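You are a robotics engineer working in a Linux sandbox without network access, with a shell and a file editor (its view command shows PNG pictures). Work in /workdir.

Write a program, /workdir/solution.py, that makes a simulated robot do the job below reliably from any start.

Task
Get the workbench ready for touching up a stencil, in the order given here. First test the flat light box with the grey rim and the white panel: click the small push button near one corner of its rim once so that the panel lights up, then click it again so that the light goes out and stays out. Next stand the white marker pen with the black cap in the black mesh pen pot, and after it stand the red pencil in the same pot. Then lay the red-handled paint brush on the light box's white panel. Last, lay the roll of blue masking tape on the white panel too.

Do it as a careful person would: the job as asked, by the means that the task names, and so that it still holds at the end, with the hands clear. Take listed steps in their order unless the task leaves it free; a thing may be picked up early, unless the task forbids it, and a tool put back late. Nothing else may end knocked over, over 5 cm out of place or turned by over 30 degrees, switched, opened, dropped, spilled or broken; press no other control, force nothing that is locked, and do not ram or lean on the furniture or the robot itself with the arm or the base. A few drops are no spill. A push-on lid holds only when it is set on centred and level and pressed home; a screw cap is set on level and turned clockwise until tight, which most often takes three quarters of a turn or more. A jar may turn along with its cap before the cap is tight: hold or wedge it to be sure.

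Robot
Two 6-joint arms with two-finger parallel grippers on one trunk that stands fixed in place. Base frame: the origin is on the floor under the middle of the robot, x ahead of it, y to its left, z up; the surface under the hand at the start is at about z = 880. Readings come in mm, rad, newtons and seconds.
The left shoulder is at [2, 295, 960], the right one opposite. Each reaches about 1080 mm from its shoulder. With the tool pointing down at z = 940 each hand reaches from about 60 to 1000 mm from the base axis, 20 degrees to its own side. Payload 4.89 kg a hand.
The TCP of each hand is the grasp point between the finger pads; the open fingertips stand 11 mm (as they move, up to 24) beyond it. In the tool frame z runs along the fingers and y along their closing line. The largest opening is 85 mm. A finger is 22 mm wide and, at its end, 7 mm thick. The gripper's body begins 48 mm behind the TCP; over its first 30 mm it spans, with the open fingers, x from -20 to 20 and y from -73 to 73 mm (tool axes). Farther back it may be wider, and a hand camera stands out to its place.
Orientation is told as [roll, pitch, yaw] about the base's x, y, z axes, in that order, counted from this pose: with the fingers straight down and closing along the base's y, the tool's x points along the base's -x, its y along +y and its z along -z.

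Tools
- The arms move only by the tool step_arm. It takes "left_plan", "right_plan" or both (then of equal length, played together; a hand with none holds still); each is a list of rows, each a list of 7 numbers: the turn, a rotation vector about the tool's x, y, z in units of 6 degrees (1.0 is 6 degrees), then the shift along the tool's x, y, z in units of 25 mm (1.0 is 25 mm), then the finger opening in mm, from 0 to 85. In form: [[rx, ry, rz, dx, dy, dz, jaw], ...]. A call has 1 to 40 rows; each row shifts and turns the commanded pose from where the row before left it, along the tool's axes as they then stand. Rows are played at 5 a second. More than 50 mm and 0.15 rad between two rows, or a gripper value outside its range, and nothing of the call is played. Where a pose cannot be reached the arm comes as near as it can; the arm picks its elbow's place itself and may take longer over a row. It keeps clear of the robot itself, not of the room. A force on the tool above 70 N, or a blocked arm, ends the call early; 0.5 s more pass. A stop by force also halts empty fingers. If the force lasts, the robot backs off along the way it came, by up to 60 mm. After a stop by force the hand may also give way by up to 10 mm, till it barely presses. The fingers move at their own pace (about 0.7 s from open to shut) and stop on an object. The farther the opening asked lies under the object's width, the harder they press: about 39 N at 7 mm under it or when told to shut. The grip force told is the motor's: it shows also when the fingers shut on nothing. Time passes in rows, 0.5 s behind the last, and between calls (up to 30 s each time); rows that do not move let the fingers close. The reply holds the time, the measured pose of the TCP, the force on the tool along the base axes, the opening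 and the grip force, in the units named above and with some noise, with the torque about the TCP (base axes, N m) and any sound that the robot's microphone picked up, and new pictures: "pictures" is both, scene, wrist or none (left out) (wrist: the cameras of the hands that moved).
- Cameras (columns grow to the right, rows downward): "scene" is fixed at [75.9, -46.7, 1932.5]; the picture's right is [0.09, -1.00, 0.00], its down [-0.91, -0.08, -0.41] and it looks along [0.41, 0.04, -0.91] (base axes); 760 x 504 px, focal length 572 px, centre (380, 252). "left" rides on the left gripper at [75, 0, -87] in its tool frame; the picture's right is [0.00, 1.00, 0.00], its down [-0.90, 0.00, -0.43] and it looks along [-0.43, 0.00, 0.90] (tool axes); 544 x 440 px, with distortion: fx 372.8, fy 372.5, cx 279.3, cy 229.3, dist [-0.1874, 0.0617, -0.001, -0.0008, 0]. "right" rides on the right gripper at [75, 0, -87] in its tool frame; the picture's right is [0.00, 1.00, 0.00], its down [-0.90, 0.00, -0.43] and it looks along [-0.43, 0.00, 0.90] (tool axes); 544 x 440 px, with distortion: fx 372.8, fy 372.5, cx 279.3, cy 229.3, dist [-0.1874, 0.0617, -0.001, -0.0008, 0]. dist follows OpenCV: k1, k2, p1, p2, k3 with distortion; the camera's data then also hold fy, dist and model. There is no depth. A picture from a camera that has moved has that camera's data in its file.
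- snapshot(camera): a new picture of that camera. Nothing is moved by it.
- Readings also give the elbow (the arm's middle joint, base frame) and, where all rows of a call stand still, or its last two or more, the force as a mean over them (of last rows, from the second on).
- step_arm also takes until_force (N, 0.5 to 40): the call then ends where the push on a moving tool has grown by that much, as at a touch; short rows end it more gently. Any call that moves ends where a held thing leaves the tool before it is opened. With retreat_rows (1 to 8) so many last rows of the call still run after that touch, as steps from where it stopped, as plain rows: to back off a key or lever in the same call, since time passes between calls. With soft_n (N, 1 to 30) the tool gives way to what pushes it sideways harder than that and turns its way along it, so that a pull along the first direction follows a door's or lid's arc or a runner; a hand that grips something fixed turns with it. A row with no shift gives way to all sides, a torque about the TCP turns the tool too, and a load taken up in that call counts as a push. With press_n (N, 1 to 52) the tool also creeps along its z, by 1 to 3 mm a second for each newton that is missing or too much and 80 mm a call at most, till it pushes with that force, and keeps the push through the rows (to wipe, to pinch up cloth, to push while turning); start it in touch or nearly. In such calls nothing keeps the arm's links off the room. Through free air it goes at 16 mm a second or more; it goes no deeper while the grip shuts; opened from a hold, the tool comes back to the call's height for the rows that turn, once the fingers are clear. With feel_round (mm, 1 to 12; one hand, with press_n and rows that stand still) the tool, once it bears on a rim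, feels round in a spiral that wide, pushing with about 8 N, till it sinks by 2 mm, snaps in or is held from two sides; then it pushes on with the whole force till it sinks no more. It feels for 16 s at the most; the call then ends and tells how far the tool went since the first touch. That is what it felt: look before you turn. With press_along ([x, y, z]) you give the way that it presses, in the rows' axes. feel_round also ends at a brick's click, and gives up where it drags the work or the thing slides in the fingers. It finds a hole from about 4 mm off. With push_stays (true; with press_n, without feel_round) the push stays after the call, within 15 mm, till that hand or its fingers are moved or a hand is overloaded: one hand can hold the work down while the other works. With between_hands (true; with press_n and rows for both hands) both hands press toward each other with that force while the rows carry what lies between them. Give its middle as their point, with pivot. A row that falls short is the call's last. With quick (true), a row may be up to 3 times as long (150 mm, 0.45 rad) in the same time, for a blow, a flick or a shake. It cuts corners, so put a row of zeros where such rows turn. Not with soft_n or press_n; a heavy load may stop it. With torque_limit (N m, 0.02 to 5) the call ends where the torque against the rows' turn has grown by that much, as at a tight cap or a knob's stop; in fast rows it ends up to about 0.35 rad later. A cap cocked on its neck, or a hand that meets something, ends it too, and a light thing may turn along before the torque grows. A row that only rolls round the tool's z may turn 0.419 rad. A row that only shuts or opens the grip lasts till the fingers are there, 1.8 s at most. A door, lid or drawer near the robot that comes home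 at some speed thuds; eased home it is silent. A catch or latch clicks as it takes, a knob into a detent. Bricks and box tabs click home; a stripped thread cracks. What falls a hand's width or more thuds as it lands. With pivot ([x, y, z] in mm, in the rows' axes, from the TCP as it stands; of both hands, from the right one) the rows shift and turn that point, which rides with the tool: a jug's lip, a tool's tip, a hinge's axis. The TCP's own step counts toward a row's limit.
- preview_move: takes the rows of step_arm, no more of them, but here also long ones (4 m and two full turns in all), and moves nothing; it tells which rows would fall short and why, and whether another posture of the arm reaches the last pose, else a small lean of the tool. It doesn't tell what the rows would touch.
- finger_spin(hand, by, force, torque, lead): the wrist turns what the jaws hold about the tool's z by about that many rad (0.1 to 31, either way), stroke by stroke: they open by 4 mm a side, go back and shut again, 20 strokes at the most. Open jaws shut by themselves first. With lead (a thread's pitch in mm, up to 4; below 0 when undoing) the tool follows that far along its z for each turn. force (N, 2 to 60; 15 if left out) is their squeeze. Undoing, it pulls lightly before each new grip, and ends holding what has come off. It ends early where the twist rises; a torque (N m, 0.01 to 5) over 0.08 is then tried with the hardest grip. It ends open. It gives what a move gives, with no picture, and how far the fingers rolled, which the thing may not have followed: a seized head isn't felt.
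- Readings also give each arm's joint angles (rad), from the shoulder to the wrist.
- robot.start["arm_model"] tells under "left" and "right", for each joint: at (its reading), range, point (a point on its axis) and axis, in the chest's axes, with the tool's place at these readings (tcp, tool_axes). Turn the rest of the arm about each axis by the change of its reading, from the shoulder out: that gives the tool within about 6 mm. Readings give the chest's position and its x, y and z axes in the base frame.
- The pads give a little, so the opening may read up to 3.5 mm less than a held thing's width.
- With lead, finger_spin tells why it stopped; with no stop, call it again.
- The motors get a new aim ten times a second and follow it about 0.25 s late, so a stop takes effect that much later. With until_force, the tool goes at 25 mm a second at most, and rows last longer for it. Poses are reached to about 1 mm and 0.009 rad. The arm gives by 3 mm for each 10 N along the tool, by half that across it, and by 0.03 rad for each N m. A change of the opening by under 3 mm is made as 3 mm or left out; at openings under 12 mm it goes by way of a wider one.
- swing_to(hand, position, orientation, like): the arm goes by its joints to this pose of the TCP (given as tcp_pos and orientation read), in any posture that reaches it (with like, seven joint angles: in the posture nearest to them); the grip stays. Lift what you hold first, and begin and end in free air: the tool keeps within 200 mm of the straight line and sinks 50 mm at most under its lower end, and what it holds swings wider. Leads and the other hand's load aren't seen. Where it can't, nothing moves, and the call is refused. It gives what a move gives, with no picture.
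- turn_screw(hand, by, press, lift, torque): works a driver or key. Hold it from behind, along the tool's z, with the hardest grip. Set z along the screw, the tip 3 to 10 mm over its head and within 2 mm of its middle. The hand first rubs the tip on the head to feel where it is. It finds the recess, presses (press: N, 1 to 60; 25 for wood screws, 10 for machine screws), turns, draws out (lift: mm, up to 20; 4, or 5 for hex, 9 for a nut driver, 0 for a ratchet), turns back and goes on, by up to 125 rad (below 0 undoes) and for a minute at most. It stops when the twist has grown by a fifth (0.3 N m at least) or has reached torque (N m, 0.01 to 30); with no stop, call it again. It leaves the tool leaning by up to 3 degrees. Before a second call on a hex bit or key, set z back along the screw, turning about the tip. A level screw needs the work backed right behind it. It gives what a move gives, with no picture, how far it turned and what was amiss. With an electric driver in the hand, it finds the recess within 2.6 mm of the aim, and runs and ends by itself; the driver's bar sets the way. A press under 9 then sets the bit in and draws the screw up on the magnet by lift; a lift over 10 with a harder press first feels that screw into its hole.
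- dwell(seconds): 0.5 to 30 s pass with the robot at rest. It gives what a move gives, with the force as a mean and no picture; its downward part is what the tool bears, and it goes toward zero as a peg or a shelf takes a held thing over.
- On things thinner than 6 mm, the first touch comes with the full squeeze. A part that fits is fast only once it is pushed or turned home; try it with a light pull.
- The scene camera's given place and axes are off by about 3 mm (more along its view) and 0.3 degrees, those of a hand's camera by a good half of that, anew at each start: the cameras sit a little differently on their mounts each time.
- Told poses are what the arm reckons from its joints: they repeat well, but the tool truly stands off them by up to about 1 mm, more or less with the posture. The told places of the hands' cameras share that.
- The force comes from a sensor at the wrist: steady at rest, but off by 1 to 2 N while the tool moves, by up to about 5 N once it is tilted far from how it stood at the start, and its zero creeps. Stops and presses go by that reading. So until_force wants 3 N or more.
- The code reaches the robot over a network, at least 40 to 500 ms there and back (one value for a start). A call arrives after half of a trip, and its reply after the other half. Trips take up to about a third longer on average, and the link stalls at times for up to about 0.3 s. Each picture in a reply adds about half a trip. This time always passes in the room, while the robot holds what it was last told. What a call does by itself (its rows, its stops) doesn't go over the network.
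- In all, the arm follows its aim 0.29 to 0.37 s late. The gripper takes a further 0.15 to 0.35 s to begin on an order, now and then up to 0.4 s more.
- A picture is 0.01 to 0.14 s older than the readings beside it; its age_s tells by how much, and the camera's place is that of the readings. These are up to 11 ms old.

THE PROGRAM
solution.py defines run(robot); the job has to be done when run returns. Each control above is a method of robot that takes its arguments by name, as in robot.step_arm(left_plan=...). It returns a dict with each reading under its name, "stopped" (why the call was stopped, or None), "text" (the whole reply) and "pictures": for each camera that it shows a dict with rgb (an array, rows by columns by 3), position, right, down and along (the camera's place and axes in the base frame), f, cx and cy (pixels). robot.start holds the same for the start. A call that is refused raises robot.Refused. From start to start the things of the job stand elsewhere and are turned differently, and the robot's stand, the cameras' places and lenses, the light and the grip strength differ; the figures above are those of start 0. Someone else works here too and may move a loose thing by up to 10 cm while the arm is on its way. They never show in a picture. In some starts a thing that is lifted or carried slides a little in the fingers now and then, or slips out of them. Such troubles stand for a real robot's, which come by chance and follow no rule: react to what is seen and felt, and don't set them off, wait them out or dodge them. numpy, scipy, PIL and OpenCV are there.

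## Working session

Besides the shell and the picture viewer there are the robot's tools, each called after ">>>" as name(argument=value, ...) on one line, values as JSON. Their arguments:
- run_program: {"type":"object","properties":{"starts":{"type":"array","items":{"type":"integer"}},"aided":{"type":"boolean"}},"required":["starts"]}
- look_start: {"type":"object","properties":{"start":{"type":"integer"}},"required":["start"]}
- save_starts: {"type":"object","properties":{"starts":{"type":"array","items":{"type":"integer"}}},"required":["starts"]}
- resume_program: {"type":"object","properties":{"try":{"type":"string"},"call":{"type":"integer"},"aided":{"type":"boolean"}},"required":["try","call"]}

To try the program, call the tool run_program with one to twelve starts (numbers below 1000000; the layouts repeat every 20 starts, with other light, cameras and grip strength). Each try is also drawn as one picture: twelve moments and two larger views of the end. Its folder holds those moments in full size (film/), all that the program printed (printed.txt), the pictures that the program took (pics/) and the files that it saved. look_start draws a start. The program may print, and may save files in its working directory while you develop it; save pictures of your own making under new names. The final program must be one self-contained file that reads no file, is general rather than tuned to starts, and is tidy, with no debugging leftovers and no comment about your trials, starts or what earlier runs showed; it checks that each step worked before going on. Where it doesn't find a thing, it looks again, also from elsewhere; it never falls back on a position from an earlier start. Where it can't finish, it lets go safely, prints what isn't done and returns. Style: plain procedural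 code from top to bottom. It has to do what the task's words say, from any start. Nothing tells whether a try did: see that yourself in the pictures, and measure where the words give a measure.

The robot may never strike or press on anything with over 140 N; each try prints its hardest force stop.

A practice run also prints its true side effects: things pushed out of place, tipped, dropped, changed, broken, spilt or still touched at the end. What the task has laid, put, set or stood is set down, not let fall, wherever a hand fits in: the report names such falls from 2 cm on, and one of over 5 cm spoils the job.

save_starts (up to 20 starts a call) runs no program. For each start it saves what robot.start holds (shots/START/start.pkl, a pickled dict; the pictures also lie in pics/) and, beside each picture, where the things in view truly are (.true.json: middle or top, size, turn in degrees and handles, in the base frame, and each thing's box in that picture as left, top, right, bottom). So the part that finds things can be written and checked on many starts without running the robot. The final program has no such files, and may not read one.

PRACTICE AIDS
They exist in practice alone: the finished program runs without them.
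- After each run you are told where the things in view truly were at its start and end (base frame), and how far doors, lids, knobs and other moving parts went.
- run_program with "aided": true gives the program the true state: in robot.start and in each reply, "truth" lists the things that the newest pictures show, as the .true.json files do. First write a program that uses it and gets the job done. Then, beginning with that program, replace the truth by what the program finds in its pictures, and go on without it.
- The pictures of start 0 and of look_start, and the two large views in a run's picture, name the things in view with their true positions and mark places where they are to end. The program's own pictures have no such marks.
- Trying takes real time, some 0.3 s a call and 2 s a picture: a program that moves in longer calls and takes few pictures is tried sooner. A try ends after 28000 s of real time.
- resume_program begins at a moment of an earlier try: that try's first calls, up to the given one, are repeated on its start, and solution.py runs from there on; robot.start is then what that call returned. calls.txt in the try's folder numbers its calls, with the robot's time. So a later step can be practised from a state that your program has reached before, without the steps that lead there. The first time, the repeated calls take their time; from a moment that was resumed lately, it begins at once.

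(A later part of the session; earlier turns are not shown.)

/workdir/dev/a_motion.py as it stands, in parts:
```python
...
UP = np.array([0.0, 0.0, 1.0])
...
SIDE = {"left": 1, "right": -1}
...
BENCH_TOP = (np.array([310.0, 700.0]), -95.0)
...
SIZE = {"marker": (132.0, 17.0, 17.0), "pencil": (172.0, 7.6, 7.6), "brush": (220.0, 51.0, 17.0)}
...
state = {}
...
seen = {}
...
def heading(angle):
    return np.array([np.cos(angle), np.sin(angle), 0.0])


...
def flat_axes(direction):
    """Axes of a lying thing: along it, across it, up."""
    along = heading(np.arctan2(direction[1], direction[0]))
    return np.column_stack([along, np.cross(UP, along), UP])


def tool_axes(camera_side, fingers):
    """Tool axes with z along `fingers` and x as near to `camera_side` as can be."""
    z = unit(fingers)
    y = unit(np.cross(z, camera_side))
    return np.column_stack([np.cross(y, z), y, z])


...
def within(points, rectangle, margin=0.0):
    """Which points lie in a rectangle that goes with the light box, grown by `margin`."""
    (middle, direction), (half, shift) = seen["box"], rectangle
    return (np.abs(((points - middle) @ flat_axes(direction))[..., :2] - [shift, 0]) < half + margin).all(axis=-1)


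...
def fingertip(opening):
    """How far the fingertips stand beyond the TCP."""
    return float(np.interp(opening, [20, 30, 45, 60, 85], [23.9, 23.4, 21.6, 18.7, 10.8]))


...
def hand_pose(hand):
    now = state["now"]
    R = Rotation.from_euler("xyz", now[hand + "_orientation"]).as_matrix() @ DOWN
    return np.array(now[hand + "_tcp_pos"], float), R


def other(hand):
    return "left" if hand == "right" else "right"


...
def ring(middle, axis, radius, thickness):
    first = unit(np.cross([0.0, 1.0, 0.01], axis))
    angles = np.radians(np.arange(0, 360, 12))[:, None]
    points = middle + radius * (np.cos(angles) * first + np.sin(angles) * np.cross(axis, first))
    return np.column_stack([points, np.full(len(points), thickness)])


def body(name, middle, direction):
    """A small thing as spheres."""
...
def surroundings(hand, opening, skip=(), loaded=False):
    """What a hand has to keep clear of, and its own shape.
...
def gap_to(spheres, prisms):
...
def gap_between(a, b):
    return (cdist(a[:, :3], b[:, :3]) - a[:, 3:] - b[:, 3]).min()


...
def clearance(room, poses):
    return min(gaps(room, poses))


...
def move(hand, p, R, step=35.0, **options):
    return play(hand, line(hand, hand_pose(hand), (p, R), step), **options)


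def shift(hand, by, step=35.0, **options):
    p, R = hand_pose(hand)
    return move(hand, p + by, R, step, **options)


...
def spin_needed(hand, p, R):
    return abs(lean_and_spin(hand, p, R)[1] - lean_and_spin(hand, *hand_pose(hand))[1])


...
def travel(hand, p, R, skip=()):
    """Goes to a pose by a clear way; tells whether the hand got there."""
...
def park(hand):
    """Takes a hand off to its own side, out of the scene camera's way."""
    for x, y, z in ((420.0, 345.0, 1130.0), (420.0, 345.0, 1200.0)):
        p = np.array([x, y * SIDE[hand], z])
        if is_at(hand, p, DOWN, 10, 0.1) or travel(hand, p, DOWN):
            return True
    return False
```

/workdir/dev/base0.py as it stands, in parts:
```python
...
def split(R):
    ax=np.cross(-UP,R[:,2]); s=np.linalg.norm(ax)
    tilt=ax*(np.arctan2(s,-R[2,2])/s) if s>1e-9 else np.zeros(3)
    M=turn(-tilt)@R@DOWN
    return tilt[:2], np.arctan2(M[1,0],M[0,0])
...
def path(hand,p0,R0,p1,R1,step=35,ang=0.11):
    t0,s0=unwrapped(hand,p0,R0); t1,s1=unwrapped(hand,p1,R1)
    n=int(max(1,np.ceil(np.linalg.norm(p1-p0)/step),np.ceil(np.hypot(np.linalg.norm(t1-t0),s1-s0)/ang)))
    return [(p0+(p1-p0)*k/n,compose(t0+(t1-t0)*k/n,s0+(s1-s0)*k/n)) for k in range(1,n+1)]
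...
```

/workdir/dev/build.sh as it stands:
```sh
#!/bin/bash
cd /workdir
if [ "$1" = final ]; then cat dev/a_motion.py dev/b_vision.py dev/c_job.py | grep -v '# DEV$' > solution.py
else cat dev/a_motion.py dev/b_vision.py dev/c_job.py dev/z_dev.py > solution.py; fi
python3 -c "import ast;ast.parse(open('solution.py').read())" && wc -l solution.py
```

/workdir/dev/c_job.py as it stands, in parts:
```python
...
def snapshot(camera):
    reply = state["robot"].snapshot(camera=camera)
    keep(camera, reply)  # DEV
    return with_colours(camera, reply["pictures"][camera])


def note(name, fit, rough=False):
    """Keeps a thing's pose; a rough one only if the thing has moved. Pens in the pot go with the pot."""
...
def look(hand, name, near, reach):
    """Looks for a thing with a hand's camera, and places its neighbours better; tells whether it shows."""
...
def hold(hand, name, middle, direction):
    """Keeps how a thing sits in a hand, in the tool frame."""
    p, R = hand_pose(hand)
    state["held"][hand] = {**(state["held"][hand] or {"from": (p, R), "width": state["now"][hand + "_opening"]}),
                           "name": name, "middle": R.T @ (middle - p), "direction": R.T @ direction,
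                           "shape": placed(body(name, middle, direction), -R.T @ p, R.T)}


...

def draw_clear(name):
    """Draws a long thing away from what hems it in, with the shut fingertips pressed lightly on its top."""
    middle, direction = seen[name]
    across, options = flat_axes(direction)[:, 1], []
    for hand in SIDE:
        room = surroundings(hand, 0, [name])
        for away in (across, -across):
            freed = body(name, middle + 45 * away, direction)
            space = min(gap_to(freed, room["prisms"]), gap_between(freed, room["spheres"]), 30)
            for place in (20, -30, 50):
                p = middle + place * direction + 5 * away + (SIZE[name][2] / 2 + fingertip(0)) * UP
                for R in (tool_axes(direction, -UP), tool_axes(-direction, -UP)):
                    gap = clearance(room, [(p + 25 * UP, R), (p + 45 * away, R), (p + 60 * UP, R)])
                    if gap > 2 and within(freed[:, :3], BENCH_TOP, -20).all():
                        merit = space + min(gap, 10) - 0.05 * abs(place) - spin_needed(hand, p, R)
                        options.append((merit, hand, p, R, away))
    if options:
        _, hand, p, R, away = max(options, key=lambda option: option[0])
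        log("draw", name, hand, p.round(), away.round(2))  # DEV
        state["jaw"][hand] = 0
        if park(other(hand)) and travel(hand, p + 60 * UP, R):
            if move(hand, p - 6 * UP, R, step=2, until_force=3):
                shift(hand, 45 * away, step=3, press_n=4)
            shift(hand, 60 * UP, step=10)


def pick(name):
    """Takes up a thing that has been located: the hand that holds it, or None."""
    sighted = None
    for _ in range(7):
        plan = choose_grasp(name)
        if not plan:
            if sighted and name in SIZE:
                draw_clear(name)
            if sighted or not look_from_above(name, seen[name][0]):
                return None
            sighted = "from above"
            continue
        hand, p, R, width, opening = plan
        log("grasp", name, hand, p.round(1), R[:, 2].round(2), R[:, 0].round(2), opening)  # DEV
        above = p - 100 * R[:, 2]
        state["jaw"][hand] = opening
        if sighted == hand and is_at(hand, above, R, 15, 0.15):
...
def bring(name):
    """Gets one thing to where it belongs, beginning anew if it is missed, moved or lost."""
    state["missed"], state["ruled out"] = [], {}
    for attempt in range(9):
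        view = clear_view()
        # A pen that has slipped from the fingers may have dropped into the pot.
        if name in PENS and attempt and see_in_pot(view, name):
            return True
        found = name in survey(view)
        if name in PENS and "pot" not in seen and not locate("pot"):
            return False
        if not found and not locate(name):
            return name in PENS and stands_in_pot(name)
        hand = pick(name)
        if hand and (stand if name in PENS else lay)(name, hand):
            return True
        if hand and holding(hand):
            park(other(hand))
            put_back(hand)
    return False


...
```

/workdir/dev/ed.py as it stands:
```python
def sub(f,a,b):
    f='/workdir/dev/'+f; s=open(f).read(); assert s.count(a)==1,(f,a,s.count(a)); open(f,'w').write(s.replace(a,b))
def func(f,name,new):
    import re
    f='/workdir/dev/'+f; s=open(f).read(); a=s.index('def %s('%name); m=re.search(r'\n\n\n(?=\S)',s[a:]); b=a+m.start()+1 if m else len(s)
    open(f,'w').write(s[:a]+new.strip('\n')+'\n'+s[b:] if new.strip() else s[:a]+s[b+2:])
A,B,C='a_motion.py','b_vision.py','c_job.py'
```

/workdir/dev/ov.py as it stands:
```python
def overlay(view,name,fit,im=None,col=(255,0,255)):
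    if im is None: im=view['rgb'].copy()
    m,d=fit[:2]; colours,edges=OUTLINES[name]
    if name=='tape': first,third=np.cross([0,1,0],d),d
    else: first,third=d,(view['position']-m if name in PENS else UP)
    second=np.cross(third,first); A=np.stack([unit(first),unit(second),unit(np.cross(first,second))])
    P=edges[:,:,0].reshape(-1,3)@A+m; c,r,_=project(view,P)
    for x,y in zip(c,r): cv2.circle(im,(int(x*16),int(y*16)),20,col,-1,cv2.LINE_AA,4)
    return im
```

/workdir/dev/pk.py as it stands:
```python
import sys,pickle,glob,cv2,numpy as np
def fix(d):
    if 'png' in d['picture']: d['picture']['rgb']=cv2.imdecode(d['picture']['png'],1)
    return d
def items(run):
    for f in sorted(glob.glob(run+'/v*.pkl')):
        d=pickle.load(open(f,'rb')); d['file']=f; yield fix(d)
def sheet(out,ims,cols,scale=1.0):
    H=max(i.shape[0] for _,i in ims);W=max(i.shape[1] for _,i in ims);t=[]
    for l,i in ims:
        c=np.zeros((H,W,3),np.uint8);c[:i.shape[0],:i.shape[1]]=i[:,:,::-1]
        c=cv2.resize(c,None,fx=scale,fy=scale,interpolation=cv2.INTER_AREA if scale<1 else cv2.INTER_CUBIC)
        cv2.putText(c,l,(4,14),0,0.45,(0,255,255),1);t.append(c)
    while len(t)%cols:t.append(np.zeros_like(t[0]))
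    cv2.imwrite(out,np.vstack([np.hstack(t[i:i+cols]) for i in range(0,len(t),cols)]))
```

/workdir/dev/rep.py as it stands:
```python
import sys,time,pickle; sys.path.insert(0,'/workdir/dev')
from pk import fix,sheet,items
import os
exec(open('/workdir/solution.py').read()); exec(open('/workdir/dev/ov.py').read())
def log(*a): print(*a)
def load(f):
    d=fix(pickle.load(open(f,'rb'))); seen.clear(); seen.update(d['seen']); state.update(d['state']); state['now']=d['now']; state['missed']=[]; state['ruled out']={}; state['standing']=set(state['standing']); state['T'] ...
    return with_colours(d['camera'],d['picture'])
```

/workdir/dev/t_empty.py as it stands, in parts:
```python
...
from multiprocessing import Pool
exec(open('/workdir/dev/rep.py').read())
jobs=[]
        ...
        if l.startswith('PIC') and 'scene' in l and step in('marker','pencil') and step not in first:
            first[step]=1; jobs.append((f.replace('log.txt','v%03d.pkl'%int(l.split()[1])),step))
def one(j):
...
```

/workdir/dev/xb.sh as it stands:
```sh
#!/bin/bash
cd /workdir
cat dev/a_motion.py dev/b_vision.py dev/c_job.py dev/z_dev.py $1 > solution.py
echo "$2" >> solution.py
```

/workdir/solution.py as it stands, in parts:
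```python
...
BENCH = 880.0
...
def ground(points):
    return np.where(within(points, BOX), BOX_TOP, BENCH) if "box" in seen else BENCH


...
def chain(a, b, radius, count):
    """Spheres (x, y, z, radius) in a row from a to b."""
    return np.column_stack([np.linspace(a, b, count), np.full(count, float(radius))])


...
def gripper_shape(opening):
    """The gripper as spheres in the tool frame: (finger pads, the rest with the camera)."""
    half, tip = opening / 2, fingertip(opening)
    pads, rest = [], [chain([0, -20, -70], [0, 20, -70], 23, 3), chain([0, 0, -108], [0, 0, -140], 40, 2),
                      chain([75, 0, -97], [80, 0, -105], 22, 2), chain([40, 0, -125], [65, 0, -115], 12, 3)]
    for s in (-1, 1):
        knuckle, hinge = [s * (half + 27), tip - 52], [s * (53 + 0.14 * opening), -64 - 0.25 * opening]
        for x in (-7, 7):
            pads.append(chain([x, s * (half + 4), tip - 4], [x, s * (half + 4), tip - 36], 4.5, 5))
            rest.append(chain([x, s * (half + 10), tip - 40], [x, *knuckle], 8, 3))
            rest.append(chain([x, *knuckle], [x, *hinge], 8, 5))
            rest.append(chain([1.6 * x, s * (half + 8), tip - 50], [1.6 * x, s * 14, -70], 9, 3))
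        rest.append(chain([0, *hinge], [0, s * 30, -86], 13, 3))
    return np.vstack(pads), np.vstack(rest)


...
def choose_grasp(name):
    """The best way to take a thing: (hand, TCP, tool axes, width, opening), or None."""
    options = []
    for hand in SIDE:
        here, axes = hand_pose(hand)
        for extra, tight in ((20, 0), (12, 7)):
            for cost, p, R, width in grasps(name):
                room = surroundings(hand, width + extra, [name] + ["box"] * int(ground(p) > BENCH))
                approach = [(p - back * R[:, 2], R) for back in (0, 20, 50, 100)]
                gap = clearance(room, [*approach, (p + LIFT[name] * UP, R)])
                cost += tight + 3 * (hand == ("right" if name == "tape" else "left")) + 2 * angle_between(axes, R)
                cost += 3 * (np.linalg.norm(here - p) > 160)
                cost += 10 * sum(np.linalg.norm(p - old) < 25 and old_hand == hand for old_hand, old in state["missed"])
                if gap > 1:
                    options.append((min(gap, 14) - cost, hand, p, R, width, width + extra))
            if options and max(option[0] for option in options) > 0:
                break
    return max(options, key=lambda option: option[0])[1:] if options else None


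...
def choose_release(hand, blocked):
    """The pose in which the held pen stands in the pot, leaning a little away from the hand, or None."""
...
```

View /tmp/m.png

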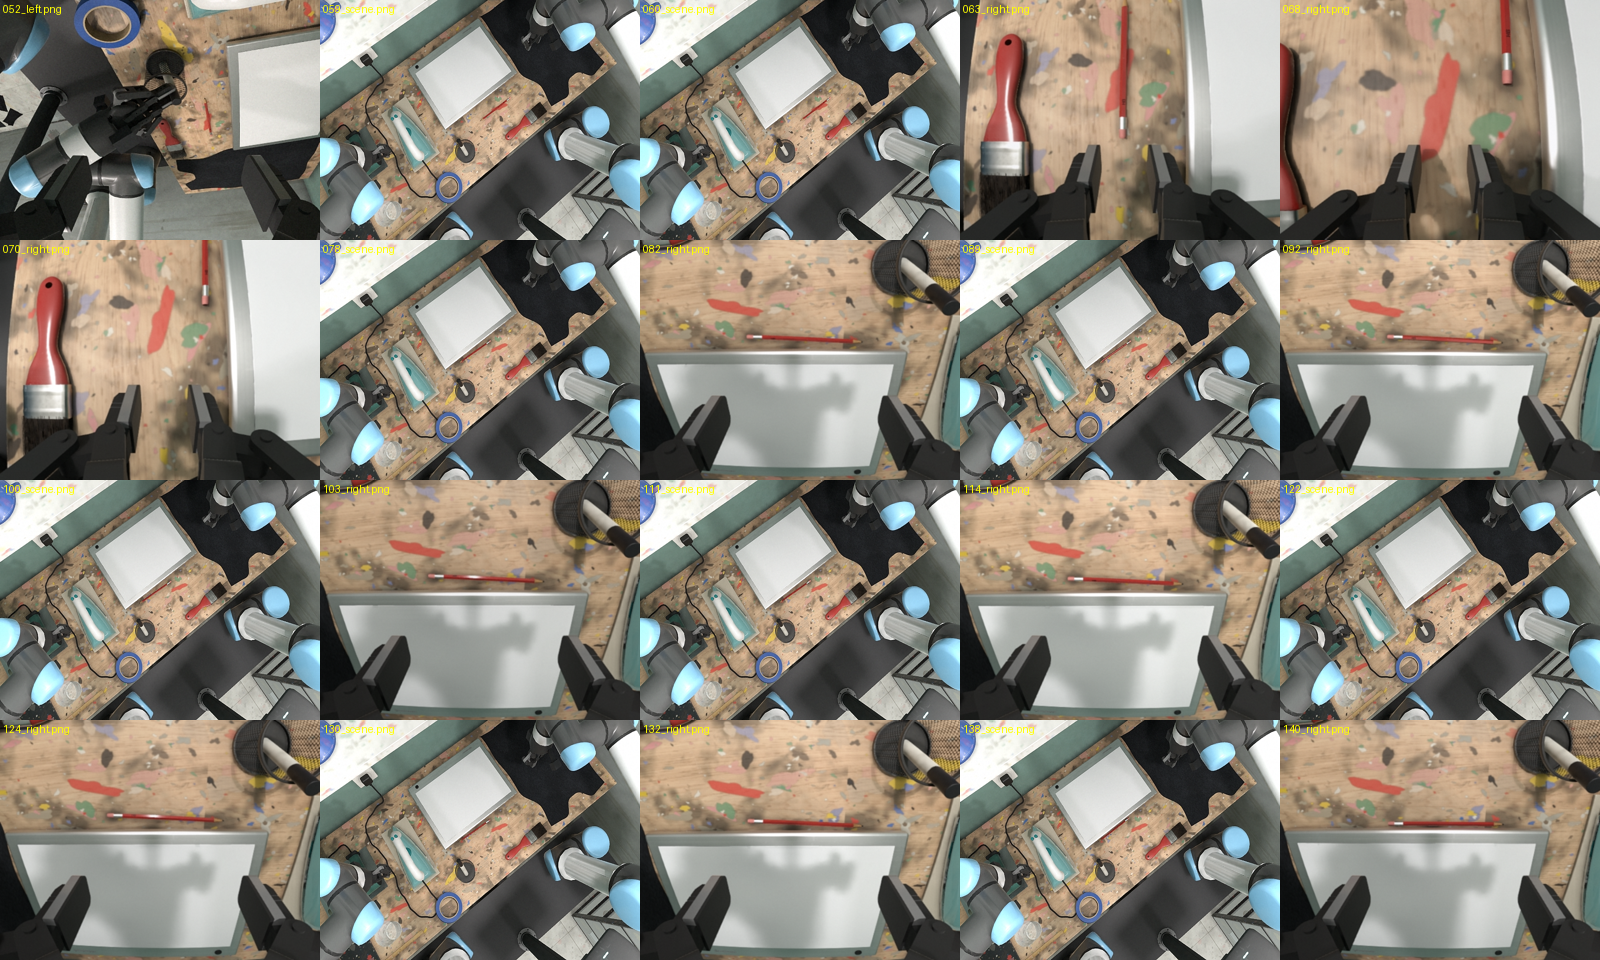

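```bash
cd /workdir; cat dev/x_from.py; grep -n snapshot runs/029_start318/calls.txt | tail -22 | cut -d: -f2 | tr '\n' ';'; python3 - <<'E'
import sys; sys.path.insert(0,'/workdir/dev')
from ed import *
func(C,"draw_clear",'''def choose_stroke(name):
    """How to draw a long thing sideways: (hand, TCP with the fingertips on it, tool axes, direction), or None."""
    middle, direction = seen[name]
    across, options = flat_axes(direction)[:, 1], []
    for hand in SIDE:
        room = surroundings(hand, 0, [name])
        for away in (across, -across):
            freed = body(name, middle + 50 * away, direction)
            space = min(gap_to(freed, room["prisms"]), gap_between(freed, room["spheres"]), 30)
            for place in (0, 20, -30, 50):
                p = middle + place * direction + 3.5 * away + (SIZE[name][2] / 2 + fingertip(0)) * UP
                for R in (tool_axes(direction, -UP), tool_axes(-direction, -UP)):
                    gap = clearance(room, [(p + 25 * UP, R), (p + 40 * away, R), (p + 60 * UP, R)])
                    if gap > 2 and within(freed[:, :3], BENCH_TOP, -20).all():
                        merit = space + min(gap, 10) - 0.05 * abs(place) - spin_needed(hand, p, R)
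                        options.append((merit, hand, p, R, away))
    return max(options, key=lambda option: option[0])[1:] if options else None


def draw_clear(name, hand, p, R, away):
    """Draws a long thing away from what hems it in, with the shut fingertips pressed lightly on its top.

    A pen would roll back from under them in one long stroke, so the strokes begin at one place and grow by degrees.
    """
    log("draw", name, hand, p.round(), away.round(2))  # DEV
    middle, strokes = seen[name][0], [4, 7, 12, 22, 40]
    state["jaw"][hand] = 0
    if not (park(other(hand)) and travel(hand, p + 60 * UP, R) and look(hand, name, middle, 30)):
        return
    aside = away @ (seen[name][0] - middle)
    p = p + aside * away
    for _ in range(8):
        if not strokes or abs(aside) > 8 or move(hand, p + 20 * UP, R, step=10):
            break
        move(hand, p - SIZE[name][2] * UP, R, step=2, until_force=3)
        if hand_pose(hand)[0][2] > p[2] + 3:
            # The fingertips have caught on what is beside it.
            p = p + away
        else:
            shift(hand, strokes.pop(0) * away, step=1.5, press_n=3)
        shift(hand, 20 * UP, step=5)
        snapshot(hand); log("   true", state["T"].get(TRUE[name], {}).get("centre"))  # DEV
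    shift(hand, 40 * UP, step=10)
''')
sub(C,'''            if sighted and name in SIZE:
                draw_clear(name)
''','''            stroke = sighted and name in SIZE and choose_stroke(name)
            if stroke:
                draw_clear(name, *stroke)
''')
E
```

```text
_run = run


def run(robot):
    """practice: begin at a later step"""
    global test_light, bring
    real = bring
    test_light = lambda: True
    def bring(name):
        if name in SKIP:
            SKIP.remove(name)
            if name in PENS:
                "pot" in seen or locate("pot"); stands_in_pot(name)
            return True
        return real(name)
    start = dict(robot.start)
    start["pictures"] = robot.snapshot(camera="scene")["pictures"]
    class Proxy:
        def __getattr__(self, k):
            return start if k == "start" else getattr(robot, k)
    _run(Proxy())
39 108.4 s snapshot;44 120.6 s snapshot;45 121.3 s snapshot;47 131.0 s snapshot;51 139.9 s snapshot;53 142.6 s snapshot;59 164.5 s snapshot;62 174.5 s snapshot;68 196.0 s snapshot;71 206.2 s snapshot;77 227.9 s snapshot;80 237.6 s snapshot;86 259.0 s snapshot;89 268.8 s snapshot;95 290.2 s snapshot;97 298.8 s snapshot;102 316.5 s snapshot;104 325.2 s snapshot;109 343.2 s snapshot;111 352.1 s snapshot;117 373.0 s snapshot;119 381.3 s snapshot;
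```

```bash
cd /workdir; dev/xb.sh dev/x_from.py 'SKIP=["marker","brush","tape"]; STEPS={k:STEPS[k] for k in ("marker","pencil")}; still_in_place=lambda *a: True'
```

```text
(no output)
```

>>> resume_program(try="029_start318", call=117, aided=true)

```text
start 318: the program ran to its end; ended at 1077 s after 385 calls; force stops 0; side effects: none; picture: runs/030_start318/film.png
truly, at the start (base frame, mm): light box power button middle [720.0, 55.0, 902.0], slid to -0.0 (shut 0.0, open 2.0); black marker middle [348.0, 5.0, 888.0], turned 90.0 degrees; pen pot middle [291.0, 72.0, 929.0], turned -87.0 degrees; pencil middle [358.0, -144.0, 884.0], turned 89.0 degrees; paint brush middle [233.0, -220.0, 888.0], turned -89.0 degrees; light box top top [571.0, -110.0, 902.0], turned 90.0 degrees; masking tape middle [224.0, 208.0, 906.0], turned 73.0 degrees; light box middle [580.0, -110.0, 891.0], turned 90.0 degrees; iron heat dial middle [490.0, 235.0, 967.0], turned to 0.0 degrees (shut 0.0, open 270.0); funnel middle [675.0, 210.0, 1492.0], turned -90.0 degrees; iron middle [505.0, 235.0, 964.0], turned 180.0 degrees; marker cap middle [398.0, 5.0, 888.0], turned 90.0 degrees; spare black shirt panel middle [479.0, -535.0, 880.0], its own corners [[743.0, -736.0, 880.0], [748.0, -338.0, 880.0], [214.0, -363.0, 880.0], [214.0, -700.0, 880.0]], 100% lying open; ceramic iron rest middle [505.0, 235.0, 884.0], turned 90.0 degrees; iron cord middle [520.0, 295.0, 901.0]
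truly, at the end (base frame, mm): light box power button middle [721.0, 55.0, 902.0], slid to -0.0 (shut 0.0, open 2.0); black marker middle [307.0, 74.0, 945.0], turned 10.0 degrees; pen pot middle [291.0, 72.0, 929.0], turned -87.0 degrees; pencil middle [417.0, -60.0, 884.0], turned 90.0 degrees; paint brush middle [233.0, -220.0, 888.0], turned -89.0 degrees; light box top top [572.0, -110.0, 902.0], turned 90.0 degrees; masking tape middle [224.0, 208.0, 906.0], turned 73.0 degrees; iron heat dial middle [490.0, 235.0, 967.0], turned to 0.0 degrees (shut 0.0, open 270.0); iron middle [505.0, 235.0, 964.0], turned 180.0 degrees; iron cord middle [520.0, 295.0, 901.0]; heat gun switch middle [559.0, 444.0, 932.0], slid to -0.0 (shut 0.0, open 12.0); mixing cup middle [295.0, 450.0, 928.0], turned 90.0 degrees; heat gun middle [556.0, 506.0, 911.0], turned 90.0 degrees; ceramic iron rest middle [505.0, 235.0, 884.0], turned 90.0 degrees; marker cap middle [324.0, 74.0, 993.0], turned 10.0 degrees; spare black shirt panel middle [479.0, -535.0, 880.0], its own corners [[743.0, -736.0, 880.0], [748.0, -338.0, 880.0], [214.0, -363.0, 880.0], [214.0, -700.0, 880.0]], 100% lying open
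truly, parts that move: light box power button slides from 0 (shut) to 2 (open) mm: -0 at the start, -0 to 2 on the way, -0 at the end; iron heat dial turns from 0 (shut) to 270 (open) degrees: 0 at the start, 0 to 0 on the way, 0 at the end; heat gun switch slides from 0 (shut) to 12 (open) mm: -0 at the start, -0 to -0 on the way, -0 at the end
Not done: stand the pencil in the pot.
```

```bash
cd /workdir; sed -n '/^draw/,$p' runs/030_start318/log.txt | grep -v -E "see scene|route|^PIC" | cut -c1-135 | head -48; grep -E "^draw|true" runs/030_start318/log.txt | tr '\n' ' ' | cut -c1-1500
```

```text
draw pencil right [411. -61. 912.] [-1. -0.  0.]
  t395 r [410.4 -61.  972.3] err [-0.4 -0.   0.8] F [-0.2, -1.2, 0.1] jaw 0.0 35.3 
    see right pencil  (0.98, 0.68) ([414.0, -60.0, 884.0], [0.0, 1.0, 0.0]) ERR [-1. -0. -0.] tilt 180/90
  t398 r [410.5 -60.6 931.6] err [-0.2  0.4  0.1] F [-1.4, 0.0, 0.5] jaw 0.0 35.5 
  t400 r [410.4 -60.7 918.7] err [-0.3  0.3 14.8] F [-0.4, 0.2, 1.5] jaw 0.0 35.7 stopped in row 9 (right hand): the force on the tool 
  t402 r [410.4 -60.5 938.9] err [0.  0.2 0.2] F [-0.3, 0.6, -0.1] jaw 0.0 36.1 
   true [415.0, -60.0, 884.0]
  t403 r [410.3 -61.4 931.7] err [ 0.6 -0.4  0.2] F [-0.7, 0.0, 0.0] jaw 0.0 35.8 
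  t405 r [410.  -61.4 918.9] err [ 0.3 -0.4 15. ] F [-0.6, -0.3, 1.3] jaw 0.0 35.5 stopped in row 9 (right hand): the force on the tool
  t407 r [409.8 -61.6 938.6] err [-0.2 -0.2 -0.3] F [-0.3, -0.8, -0.1] jaw 0.0 35.8 
   true [415.0, -60.0, 884.0]
  t408 r [409.1 -60.8 931.7] err [0.4 0.2 0.2] F [-0.4, 0.5, 0.2] jaw 0.0 35.9 
  t410 r [408.5 -60.8 916.8] err [-0.2  0.2 12.9] F [-1.2, 0.0, 0.4] jaw 0.0 35.0 stopped in row 10 (right hand): the force on the tool
  t412 r [408.7 -60.5 937.6] err [0.2 0.3 0.8] F [-0.2, -0.4, -0.2] jaw 0.0 35.2 
   true [415.0, -60.0, 884.0]
  t413 r [408.5 -61.3 931.1] err [ 0.8 -0.3 -0.4] F [-0.2, -0.3, 0.1] jaw 0.0 34.8 
  t417 r [407.2 -60.6 907.8] err [-0.5  0.4  3.9] F [-1.2, 0.4, 0.3] jaw 0.0 35.3 stopped in row 14 (right hand): the force on the tool
  t418 r [403.3 -60.5 904.5] err [ 0.1  0.1 -3.3] F [0.0, -0.5, 0.3] jaw 0.0 35.5 
  t420 r [402.9 -61.6 924.6] err [-0.4 -1.1  0.1] F [0.1, 0.0, -0.2] jaw 0.0 35.2 
   true [416.0, -60.0, 884.0]
  t421 r [408.2 -61.4 931.8] err [ 0.5 -0.4  0.3] F [-0.7, -0.2, -0.6] jaw 0.0 35.8 
  t424 r [408.1 -60.9 915.4] err [ 0.4  0.1 11.5] F [-0.7, 0.5, -0.2] jaw 0.0 35.2 stopped in row 11 (right hand): the force on the too
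  t425 r [408.1 -60.9 935.3] err [ 0.   0.  -0.1] F [-0.4, -0.2, -0.4] jaw 0.0 35.5 
   true [416.0, -60.0, 884.0]
  t426 r [407.2 -60.4 932.5] err [0.5 0.6 1. ] F [-0.5, 0.1, -0.1] jaw 0.0 35.2 
  t430 r [406.8 -60.8 905.3] err [0.1 0.2 1.4] F [-1.1, 0.1, 0.1] jaw 0.0 35.5 stopped in row 15 (right hand): the force on the tool ch
  t432 r [400.2 -60.7 904.5] err [ 0.4  0.1 -0.8] F [0.0, -0.4, -0.3] jaw 0.0 35.5 
  t434 r [400.2 -60.9 924.2] err [ 0.  -0.2 -0.3] F [-0.7, 0.2, -0.5] jaw 0.0 34.9 
   true [414.0, -60.0, 884.0]
  t435 r [406.4 -61.1 931.7] err [-0.3 -0.1  0.2] F [-0.8, -0.7, -0.4] jaw 0.0 35.1 
  t439 r [406.4 -61.  905.3] err [-0.3 -0.   1.4] F [0.5, -0.1, 0.5] jaw 0.0 35.4 stopped in row 14 (right hand): the force on the tool
  t441 r [395.6 -60.8 903.8] err [ 1.2  0.2 -1.5] F [3.1, 0.2, 4.5] jaw 0.0 35.1 
  t442 r [394.7 -61.  922.2] err [-0.9 -0.2 -1.6] F [-0.4, 0.1, -0.7] jaw 0.0 35.6 
   true [414.0, -60.0, 884.0]
  t444 r [406.7 -61.  930.7] err [ 0.  -0.  -0.8] F [-0.7, 0.3, 0.4] jaw 0.0 35.3 
  t447 r [406.5 -60.9 908.9] err [-0.2  0.1  5. ] F [-0.9, 0.1, 1.2] jaw 0.0 35.7 stopped in row 14 (right hand): the force on the tool
  t451 r [384.5 -61.  903.8] err [-0.  -0.1 -5.1] F [1.9, 0.0, 3.9] jaw 0.0 36.1 
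  t453 r [384.3 -61.3 922.4] err [-0.2 -0.3 -1.4] F [-0.4, -0.1, 0.0] jaw 0.0 34.9 
   true [414.0, -60.0, 884.0]
  t454 r [384.1 -61.5 962.9] err [-0.2 -0.2  0.5] F [-0.1, 0.0, -0.1] jaw 0.0 35.8 
  t458 r [ 420.1 -344.7 1129. ] err [ 0.1  0.3 -1. ] F [-0.7, 0.6, -0.5] jaw 0.0 35.3 
    see any pencil standing (-0.0, 1.0) None 
    see any marker standing (0.62, 1.0) ([311.0, 76.0, 949.0], [0.41, 0.02, 0.91]) ERR [2. 2. 1.] tilt 19/24
  t466 r [ 386.8  -59.8 1109.5] err [-0.1  0.3 -0.8] F [-0.3, -0.3, -0.1] jaw 85.1 0.0 
    see right pencil  (0.89, 1.0) ([414.0, -61.0, 884.0], [0.0, 1.0, 0.0]) ERR [ 0. -1. -0.] tilt 126/90
draw pencil right [411. -61. 912.] [-1.  0.  0.]
  t472 r [410.1 -61.  971.7] err [-0.5  0.1  0.2] F [-0.6, 0.6, 0.4] jaw 0.0 23.4 
    see right pencil  (1.0, 0.68) ([413.0, -60.0, 884.0], [-0.0, 1.0, 0.0]) ERR [-1. -0. -0.] tilt 126/90
draw pencil right [411. -61. 912.] [-1. -0.  0.]    true [415.0, -60.0, 884.0]    true [415.0, -60.0, 884.0]    true [415.0, -60.0, 884.0]    true [416.0, -60.0, 884.0]    true [416.0, -60.0, 884.0]    true [414.0, -60.0, 884.0]    true [414.0, -60.0, 884.0]    true [414.0, -60.0, 884.0] draw pencil right [411. -61. 912.] [-1.  0.  0.]    true [414.0, -60.0, 884.0]    true [414.0, -60.0, 884.0]    true [414.0, -60.0, 884.0]    true [414.0, -60.0, 884.0]    true [414.0, -60.0, 884.0]    true [414.0, -60.0, 884.0]    true [414.0, -60.0, 884.0] draw pencil right [411. -61. 912.] [-1.    0.01  0.  ]    true [414.0, -60.0, 884.0]    true [414.0, -60.0, 884.0]    true [414.0, -60.0, 884.0]    true [414.0, -60.0, 884.0]    true [414.0, -60.0, 884.0]    true [416.0, -60.0, 884.0]    true [416.0, -60.0, 884.0]    true [416.0, -60.0, 884.0] draw pencil right [412. -61. 912.] [-1.  0.  0.]    true [416.0, -60.0, 884.0]    true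 [416.0, -60.0, 884.0]    true [416.0, -60.0, 884.0]    true [416.0, -60.0, 884.0]    true [416.0, -60.0, 884.0]    true [416.0, -60.0, 884.0]    true [415.0, -60.0, 884.0]    true [415.0, -60.0, 884.0] draw pencil right [411. -61. 912.] [-1.  0.  0.]    true [415.0, -60.0, 884.0]    true [415.0, -60.0, 884.0]    true [415.0, -60.0, 884.0]    true [415.0, -60.0, 884.0]    true [415.0, -60.0, 884.0]    true [415.0, -60.0, 884.0]    true [415.0, -60.0, 884.0]    true [416.0, -60.0, 884.0] draw pencil right [412. -61. 912.] [-1. -0.  0.]    true [416.0, -60.0, 884.0] 
```

```bash
cd /workdir; python3 - <<'E'
import sys; sys.path.insert(0,'/workdir/dev')
from ed import *
sub(C,"p = middle + place * direction + 3.5 * away +","p = middle + place * direction + 7.5 * away +")
sub(C,"for R in (tool_axes(direction, -UP), tool_axes(-direction, -UP)):","for R in (tool_axes(away, -UP), tool_axes(-away, -UP)):")
sub(C,"(p + 25 * UP, R), (p + 40 * away, R), (p + 60 * UP, R)","(p + 25 * UP, R), (p + 25 * away, R), (p + 60 * UP, R)")
sub(C,"[4, 7, 12, 22, 40]","[4, 7, 12, 22, 25]")
sub(C,"for attempt in range(9):","for attempt in range(TRIES):")
E
dev/xb.sh dev/x_from.py 'TRIES=2; SKIP=["marker","brush","tape"]; STEPS={k:STEPS[k] for k in ("marker","pencil")}; still_in_place=lambda *a: True'; sed -i 's/range(TRIES)/range(9)/' dev/c_job.py
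```

```text
(no output)
```

>>> resume_program(try="029_start318", call=117, aided=true)

```text
start 318: the program ran to its end; ended at 514 s after 64 calls; force stops 0; side effects: none; picture: runs/031_start318/film.png
truly, at the start (base frame, mm): light box power button middle [720.0, 55.0, 902.0], slid to -0.0 (shut 0.0, open 2.0); black marker middle [348.0, 5.0, 888.0], turned 90.0 degrees; pen pot middle [291.0, 72.0, 929.0], turned -87.0 degrees; pencil middle [358.0, -144.0, 884.0], turned 89.0 degrees; paint brush middle [233.0, -220.0, 888.0], turned -89.0 degrees; light box top top [571.0, -110.0, 902.0], turned 90.0 degrees; masking tape middle [224.0, 208.0, 906.0], turned 73.0 degrees; light box middle [580.0, -110.0, 891.0], turned 90.0 degrees; iron heat dial middle [490.0, 235.0, 967.0], turned to 0.0 degrees (shut 0.0, open 270.0); funnel middle [675.0, 210.0, 1492.0], turned -90.0 degrees; iron middle [505.0, 235.0, 964.0], turned 180.0 degrees; marker cap middle [398.0, 5.0, 888.0], turned 90.0 degrees; spare black shirt panel middle [479.0, -535.0, 880.0], its own corners [[743.0, -736.0, 880.0], [748.0, -338.0, 880.0], [214.0, -363.0, 880.0], [214.0, -700.0, 880.0]], 100% lying open; ceramic iron rest middle [505.0, 235.0, 884.0], turned 90.0 degrees; iron cord middle [520.0, 295.0, 901.0]
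truly, at the end (base frame, mm): light box power button middle [720.0, 55.0, 902.0], slid to -0.0 (shut 0.0, open 2.0); black marker middle [307.0, 74.0, 945.0], turned 9.0 degrees; pen pot middle [291.0, 72.0, 929.0], turned -87.0 degrees; pencil middle [304.0, 62.0, 955.0], turned 171.0 degrees; paint brush middle [233.0, -220.0, 888.0], turned -89.0 degrees; light box top top [571.0, -110.0, 902.0], turned 90.0 degrees; masking tape middle [224.0, 208.0, 906.0], turned 73.0 degrees; iron heat dial middle [490.0, 235.0, 967.0], turned to 0.0 degrees (shut 0.0, open 270.0); iron middle [505.0, 235.0, 964.0], turned 180.0 degrees; iron cord middle [520.0, 295.0, 901.0]; mixing cup middle [295.0, 450.0, 928.0], turned 90.0 degrees; heat gun middle [556.0, 506.0, 911.0], turned 90.0 degrees; ceramic iron rest middle [505.0, 235.0, 884.0], turned 90.0 degrees; marker cap middle [324.0, 75.0, 993.0], turned 9.0 degrees; spare black shirt panel middle [479.0, -535.0, 880.0], its own corners [[743.0, -736.0, 880.0], [748.0, -338.0, 880.0], [214.0, -363.0, 880.0], [214.0, -700.0, 880.0]], 100% lying open; steel plate for the heat gun middle [552.0, 520.0, 881.0], turned 90.0 degrees
truly, parts that move: light box power button slides from 0 (shut) to 2 (open) mm: -0 at the start, -0 to -0 on the way, -0 at the end; iron heat dial turns from 0 (shut) to 270 (open) degrees: 0 at the start, 0 to 0 on the way, 0 at the end; heat gun switch slides from 0 (shut) to 12 (open) mm: -0 at the start, -0 to -0 on the way, -0 at the end
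All steps are done.
```

```bash
cd /workdir; sed -n '/^draw/,$p' runs/031_start318/log.txt | grep -v -E "see scene|route|^PIC" | cut -c1-100 | head -36; grep -E "^draw|true|^grasp|^in " runs/031_start318/log.txt | tr '\n' ' ' | cut -c1-900
```

```text
draw pencil right [407. -61. 912.] [-1.  0.  0.]
  t392 r [406.4 -60.9 971.6] err [-0.4  0.4  0.1] F [-0.1, -0.5, -0.1] jaw 0.0 35.5 
    see right pencil  (1.0, 1.0) ([415.0, -61.0, 884.0], [0.01, 1.0, 0.0]) ERR [-0. -1. -0.] tilt 18
  t395 r [407.  -61.7 931.9] err [-0.3 -0.4  0.4] F [-0.8, 0.1, 0.5] jaw 0.0 35.5 
  t398 r [407.4 -61.1 910.9] err [0.1 0.2 7. ] F [-0.4, -0.3, 0.9] jaw 0.0 35.7 stopped in row 14 (r
  t400 r [403.4 -60.9 911.1] err [-0.   0.2  0.2] F [-0.1, 0.9, 3.3] jaw 0.0 34.0 
  t402 r [403.3 -61.4 929.5] err [-0.1 -0.5 -1.6] F [-0.4, 0.6, -0.3] jaw 0.0 35.4 
   true [413.0, -60.0, 884.0]
  t403 r [407.1 -61.3 931.6] err [-0.2 -0.   0.1] F [-0.6, 0.4, -0.8] jaw 0.0 35.8 
  t406 r [407.6 -61.2 911.3] err [0.3 0.1 7.4] F [-0.5, 0.2, 0.4] jaw 0.0 35.4 stopped in row 13 (ri
  t408 r [401.3 -61.2 911.1] err [ 0.7 -0.  -0.2] F [0.0, 0.6, 3.0] jaw 0.0 34.4 
  t409 r [400.7 -61.2 930.2] err [-0.6  0.  -0.9] F [-0.7, -0.2, -0.4] jaw 0.0 35.0 
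   true [410.0, -60.0, 884.0]
  t410 r [407.6 -61.9 931. ] err [ 0.3 -0.6 -0.5] F [-1.4, 0.4, 0.3] jaw 0.0 35.7 
  t414 r [408.1 -61.7 911.2] err [ 0.8 -0.4  7.3] F [0.1, 0.6, 1.7] jaw 0.0 35.6 stopped in row 13 (
  t416 r [395.  -61.2 911. ] err [-1.1  0.5 -0.2] F [-0.6, -0.5, 3.2] jaw 0.0 34.2 
  t418 r [395.7 -61.8 930. ] err [ 0.7 -0.6 -1. ] F [-0.2, 0.0, 0.2] jaw 0.0 35.5 
   true [404.0, -60.0, 884.0]
  t419 r [407.3 -60.6 932. ] err [0.  0.7 0.5] F [0.1, 0.1, 0.1] jaw 0.0 35.1 
  t422 r [407.4 -60.5 911. ] err [0.1 0.8 7.1] F [-0.3, -0.1, 1.0] jaw 0.0 35.3 stopped in row 13 (r
  t426 r [384.7 -61.1 911.2] err [-0.7 -0.6  0.2] F [-0.6, -1.1, 2.5] jaw 0.0 33.7 
  t428 r [384.4 -60.9 929.6] err [-0.3  0.2 -1.6] F [-1.1, 0.0, -0.2] jaw 0.0 35.5 
   true [392.0, -60.0, 884.0]
  t429 r [407.1 -61.8 932.2] err [-0.2 -0.5  0.7] F [-0.5, 0.4, -0.4] jaw 0.0 35.1 
  t433 r [407.1 -61.3 903.7] err [-0.2 -0.  -0.2] F [-0.3, 0.1, 0.4] jaw 0.0 35.3 stopped in row 15 
  t437 r [382.1 -61.2 903.7] err [-0.   0.1  0. ] F [1.9, -0.4, 3.4] jaw 0.0 35.3 
  t439 r [381.8 -61.  922.8] err [-0.3  0.2 -0.9] F [-1.2, 0.2, -0.3] jaw 0.0 35.5 
   true [366.0, -60.0, 884.0]
  t441 r [381.6 -61.1 962.8] err [-0.2 -0.1  0. ] F [0.1, 0.8, -0.5] jaw 0.0 35.1 
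  t444 r [ 419.1 -344.8 1130.7] err [-0.9  0.2  0.7] F [0.0, 0.1, 0.0] jaw 0.0 35.5 
    see any pencil standing (0.01, 1.0) None 
    see any marker standing (0.63, 1.0) ([311.0, 77.0, 949.0], [0.41, -0.0, 0.91]) ERR [2. 3. 1.] ti
grasp pencil right [ 370.2 -116.8  907.2] [ 0.    0.5  -0.87] [0.01 0.87 0.5 ] 27.6
  t453 r [ 370.3 -166.8  993.1] err [ 0.5 -0.  -0.7] F [0.4, -1.0, 1.0] jaw 28.0 0.1 
    see right pencil  (1.0, 1.0) ([365.0, -60.0, 884.0], [-0.0, 1.0, 0.0]) ERR [-1. -0. -0.] tilt 12
grasp pencil right [ 364.8 -118.9  907.2] [-0.    0.5  -0.87] [-0.    0.87  0.5 ] 27.6
draw pencil right [407. -61. 912.] [-1.  0.  0.]    true [413.0, -60.0, 884.0]    true [410.0, -60.0, 884.0]    true [404.0, -60.0, 884.0]    true [392.0, -60.0, 884.0]    true [366.0, -60.0, 884.0] grasp pencil right [ 370.2 -116.8  907.2] [ 0.    0.5  -0.87] [0.01 0.87 0.5 ] 27.6 grasp pencil right [ 364.8 -118.9  907.2] [-0.    0.5  -0.87] [-0.    0.87  0.5 ] 27.6 in -0.6 [-1.  0.  0.] [0.83 0.82] 
```

```bash
cd /workdir; dev/build.sh >/dev/null; cp solution.py /tmp/old_sol.py; python3 - <<'E'
import sys; sys.path.insert(0,'/workdir/dev')
from ed import *
sub(A,'''            pads.append(chain([x, s * (half + 4), tip - 4], [x, s * (half + 4), tip - 36], 4.5, 5))
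''','''            pads.append(chain([x, s * (half + 4), tip - 4], [x, s * (half + 4), tip - 36], 4.5, 5))
            pads.append(chain([x, s * (half + 8), tip - 13], [x, s * (half + 8), tip - 34], 4.5, 4))
''')
sub(C,'''    """The best way to take a thing: (hand, TCP, tool axes, width, opening), or None."""
    options = []
''','''    """The best way to take a thing: (hand, TCP, tool axes, width, opening), or None."""
    # A long thing that has been missed again and again needs more room, and is drawn clear if it has none.
    least = 1 + 2 * np.clip(len(state["missed"]) - 1, 0, 3) * (name in SIZE)
    options = []
''')
sub(C,'''                if gap > 1:
                    options.append((min(gap, 14) - cost''','''                if gap > least:
                    options.append((min(gap, 14) - cost''')
E
dev/build.sh; cat > dev/t_thick.py <<'E'
import glob,pickle,re,sys
from multiprocessing import Pool
exec(open('/workdir/dev/rep.py').read().replace('/workdir/solution.py',sys.argv[1]))
jobs=[]
for f in sorted(glob.glob('runs/02[238]*/log.txt')):
    pic=None; step=None; done=set(); L=open(f).read().split('\n')
    for i,l in enumerate(L):
        if l.startswith('STEP'): step=l.split()[1]
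        if l.startswith('PIC'): pic=int(l.split()[1])
        if ' low (' in l and step not in done: done.add(step); jobs.append((f.replace('log.txt','v%03d.pkl'%pic),step))
        if l.startswith('in ') and step+'in' not in done:
            done.add(step+'in'); jobs.append((f.replace('log.txt','v%03d.pkl'%(pic-1)),'release'))
def one(j):
    f,name=j; load(f)
    if name=='release':
        global log; out=[]; log=lambda *a: out.append(a[1])
        hand=[h for h in SIDE if state['held'][h]][0]; plan=choose_release(hand,[])
        return f,name,plan and round(float(out[0][1]),1),None
    plan=choose_grasp(name)
    if not plan: return f,name,None,None
    hand,p,R,w,o=plan
    room=surroundings(hand,o,[name]+["box"]*int(ground(p)>BENCH))
    return f,name,round(float(clearance(room,[(p-b*R[:,2],R) for b in (0,20,50,100)])),1),(hand,o,p.round().tolist())
with Pool(2) as p: R=p.map(one,jobs)
pickle.dump(R,open(sys.argv[2],'wb'))
E
time (python3 dev/t_thick.py /tmp/old_sol.py /tmp/a.pkl; python3 dev/t_thick.py /workdir/solution.py /tmp/b.pkl); python3 - <<'E'
import pickle
a,b=(pickle.load(open(f,'rb')) for f in ('/tmp/a.pkl','/tmp/b.pkl'))
print(len(a))
for x,y in zip(a,b):
    if y[2] is None or (y[2]<6 and y[2]!=x[2]) or x[3]!=y[3]: print(x[0][5:-4],x[1],x[2],x[3],'->',y[2],y[3] if y[3]!=x[3] else '')
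E
```

```text
1427 solution.py
168
022_start110/v007 marker 12.9 ('right', 37.0, [395.0, -44.0, 907.0]) -> 14.9 ('right', 37.0, [391.0, -44.0, 907.0])
023_start121/v017 pencil 10.0 ('right', 27.6, [482.0, -335.0, 907.0]) -> 8.8 ('right', 27.6, [480.0, -329.0, 907.0])
real	1m16.768s
user	2m25.487s
sys	0m2.004s
```

```bash
cd /workdir; cat > dev/t_moved.py <<'E'
import glob,pickle,re,sys
from multiprocessing import Pool
exec(open('/workdir/dev/rep.py').read())
def log(*a): pass
jobs=[]; lay_={}
for f in sorted(glob.glob('runs/02[238]*/log.txt')): lay_[int(f.split('start')[1].split('/')[0])%20]=f
for f in lay_.values():
    pic=None; step=None; done=set()
    for l in open(f):
        if l.startswith('STEP'): step=l.split()[1]
        if l.startswith('PIC'): pic=int(l.split()[1])
        if ' low (' in l and step not in done: done.add(step); jobs.append((f.replace('log.txt','v%03d.pkl'%pic),step))
def one(j):
    f,name=j; load(f); out=[]
    now=dict(state['now'])
    for h in SIDE: now[h+'_tcp_pos']=[420.,345.*SIDE[h],1130.]; now[h+'_orientation']=[0,0,0.]; now[h+'_opening']=85
    state['now']=now
    m0,d=seen[name]; rnd=np.random.default_rng(abs(hash(f))%1000); n=0
    if name=='tape': d=UP; m0=np.array([*m0[:2],BENCH+12.5])
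    while n<int(sys.argv[1]):
        m=m0+rnd.uniform(40,100)*heading(rnd.uniform(0,2*np.pi)); seen[name]=(m,d)
        room=surroundings('right',0,[name]); b=body(name,m,d)
        if min(gap_to(b,room['prisms']),gap_between(b,room['spheres']))<1 or not within(b[:,:3],BENCH_TOP,-8).all(): continue
        n+=1; res='ok'
        for k in range(3):
            if choose_grasp(name): break
            s=name in SIZE and choose_stroke(name)
            if not s: res='NOPLAN%d'%k; break
            seen[name]=(seen[name][0]+48*s[3],d); res='draw%d'%(k+1)
            b=body(name,*seen[name])
            if min(gap_to(b,room['prisms']),gap_between(b,room['spheres']))<-3: res+='HIT'; break
        else: res='STUCK'
        out.append((name,res,f,m.round().tolist(),d.round(2).tolist(),seen['pot'][0].round().tolist()[:2],seen['box'][0].round().tolist()[:2]))
    return out
with Pool(2) as p: R=sum(p.map(one,jobs,1),[])
pickle.dump(R,open('/tmp/moved.pkl','wb'))
from collections import Counter
print(sorted(Counter((r[0],r[1]) for r in R).items()))
for r in R:
    if r[1] not in('ok','draw1'): print(r[0],r[1],r[2][5:-4],r[3][:2],r[4][:2],'pot',r[5],'box',r[6])
E
time timeout 570 python3 dev/t_moved.py 10 | cut -c1-600 | head -40
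```

```text
[(('brush', 'ok'), 150), (('marker', 'ok'), 150), (('pencil', 'draw1'), 6), (('pencil', 'ok'), 144), (('tape', 'ok'), 150)]
real	0m49.265s
user	1m34.780s
sys	0m0.355s
```

```bash
cd /workdir; sed -i "s#runs/02\[238\]\*#runs/02[0238]*#" dev/t_moved.py; python3 - <<'E'
s=open('/workdir/dev/t_moved.py').read()
s=s.replace("""        m=m0+rnd.uniform(40,100)*heading(rnd.uniform(0,2*np.pi)); seen[name]=(m,d)
""","""        by=rnd.uniform(40,100)*heading(rnd.uniform(0,2*np.pi)); seen.update(seen0); m=m0+by
        if len(sys.argv)>2:
            m=m0; note('pot',(seen['pot'][0]+by,seen['pot'][1])); room=surroundings('right',0,['pot',*state['standing']])
            ringp=ring(seen['pot'][0]+8*UP,UP,38,2.); sp=room['spheres'][room['spheres'][:,2]<930]
            if min(gap_to(ringp,room['prisms']),gap_between(ringp,sp))<1 or not within(ringp[:,:3],BENCH_TOP,-8).all(): continue
        seen[name]=(m,d)
""").replace("    m0,d=seen[name];","    seen0=dict(seen); m0,d=seen[name];").replace("    while n<int(sys.argv[1]):\n","    for _ in range(2000):\n        if n>=int(sys.argv[1]): break\n")
open('/workdir/dev/t_moved.py','w').write(s)
E
time timeout 280 python3 dev/t_moved.py 30 | cut -c1-600 | head -24; timeout 280 python3 dev/t_moved.py 20 pot | cut -c1-600 | head -24
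```

```text
[(('brush', 'ok'), 600), (('marker', 'draw1HIT'), 2), (('marker', 'ok'), 598), (('pencil', 'NOPLAN0'), 2), (('pencil', 'draw1'), 19), (('pencil', 'ok'), 579), (('tape', 'ok'), 600)]
marker draw1HIT 020_start105/v007 [259.0, 52.0] [1.0, 0.0] pot [304.0, 132.0] box [579.0, -61.0]
pencil NOPLAN0 020_start108/v013 [238.0, -255.0] [0.06, -1.0] pot [330.0, 61.0] box [578.0, -158.0]
pencil NOPLAN0 020_start108/v013 [238.0, -178.0] [0.06, -1.0] pot [330.0, 61.0] box [578.0, -158.0]
marker draw1HIT 020_start109/v007 [258.0, 89.0] [1.0, 0.01] pot [267.0, 145.0] box [577.0, -61.0]
[(('brush', 'ok'), 360), (('marker', 'ok'), 160), (('pencil', 'ok'), 380)]
real	3m23.492s
user	6m36.606s
sys	0m0.573s
```

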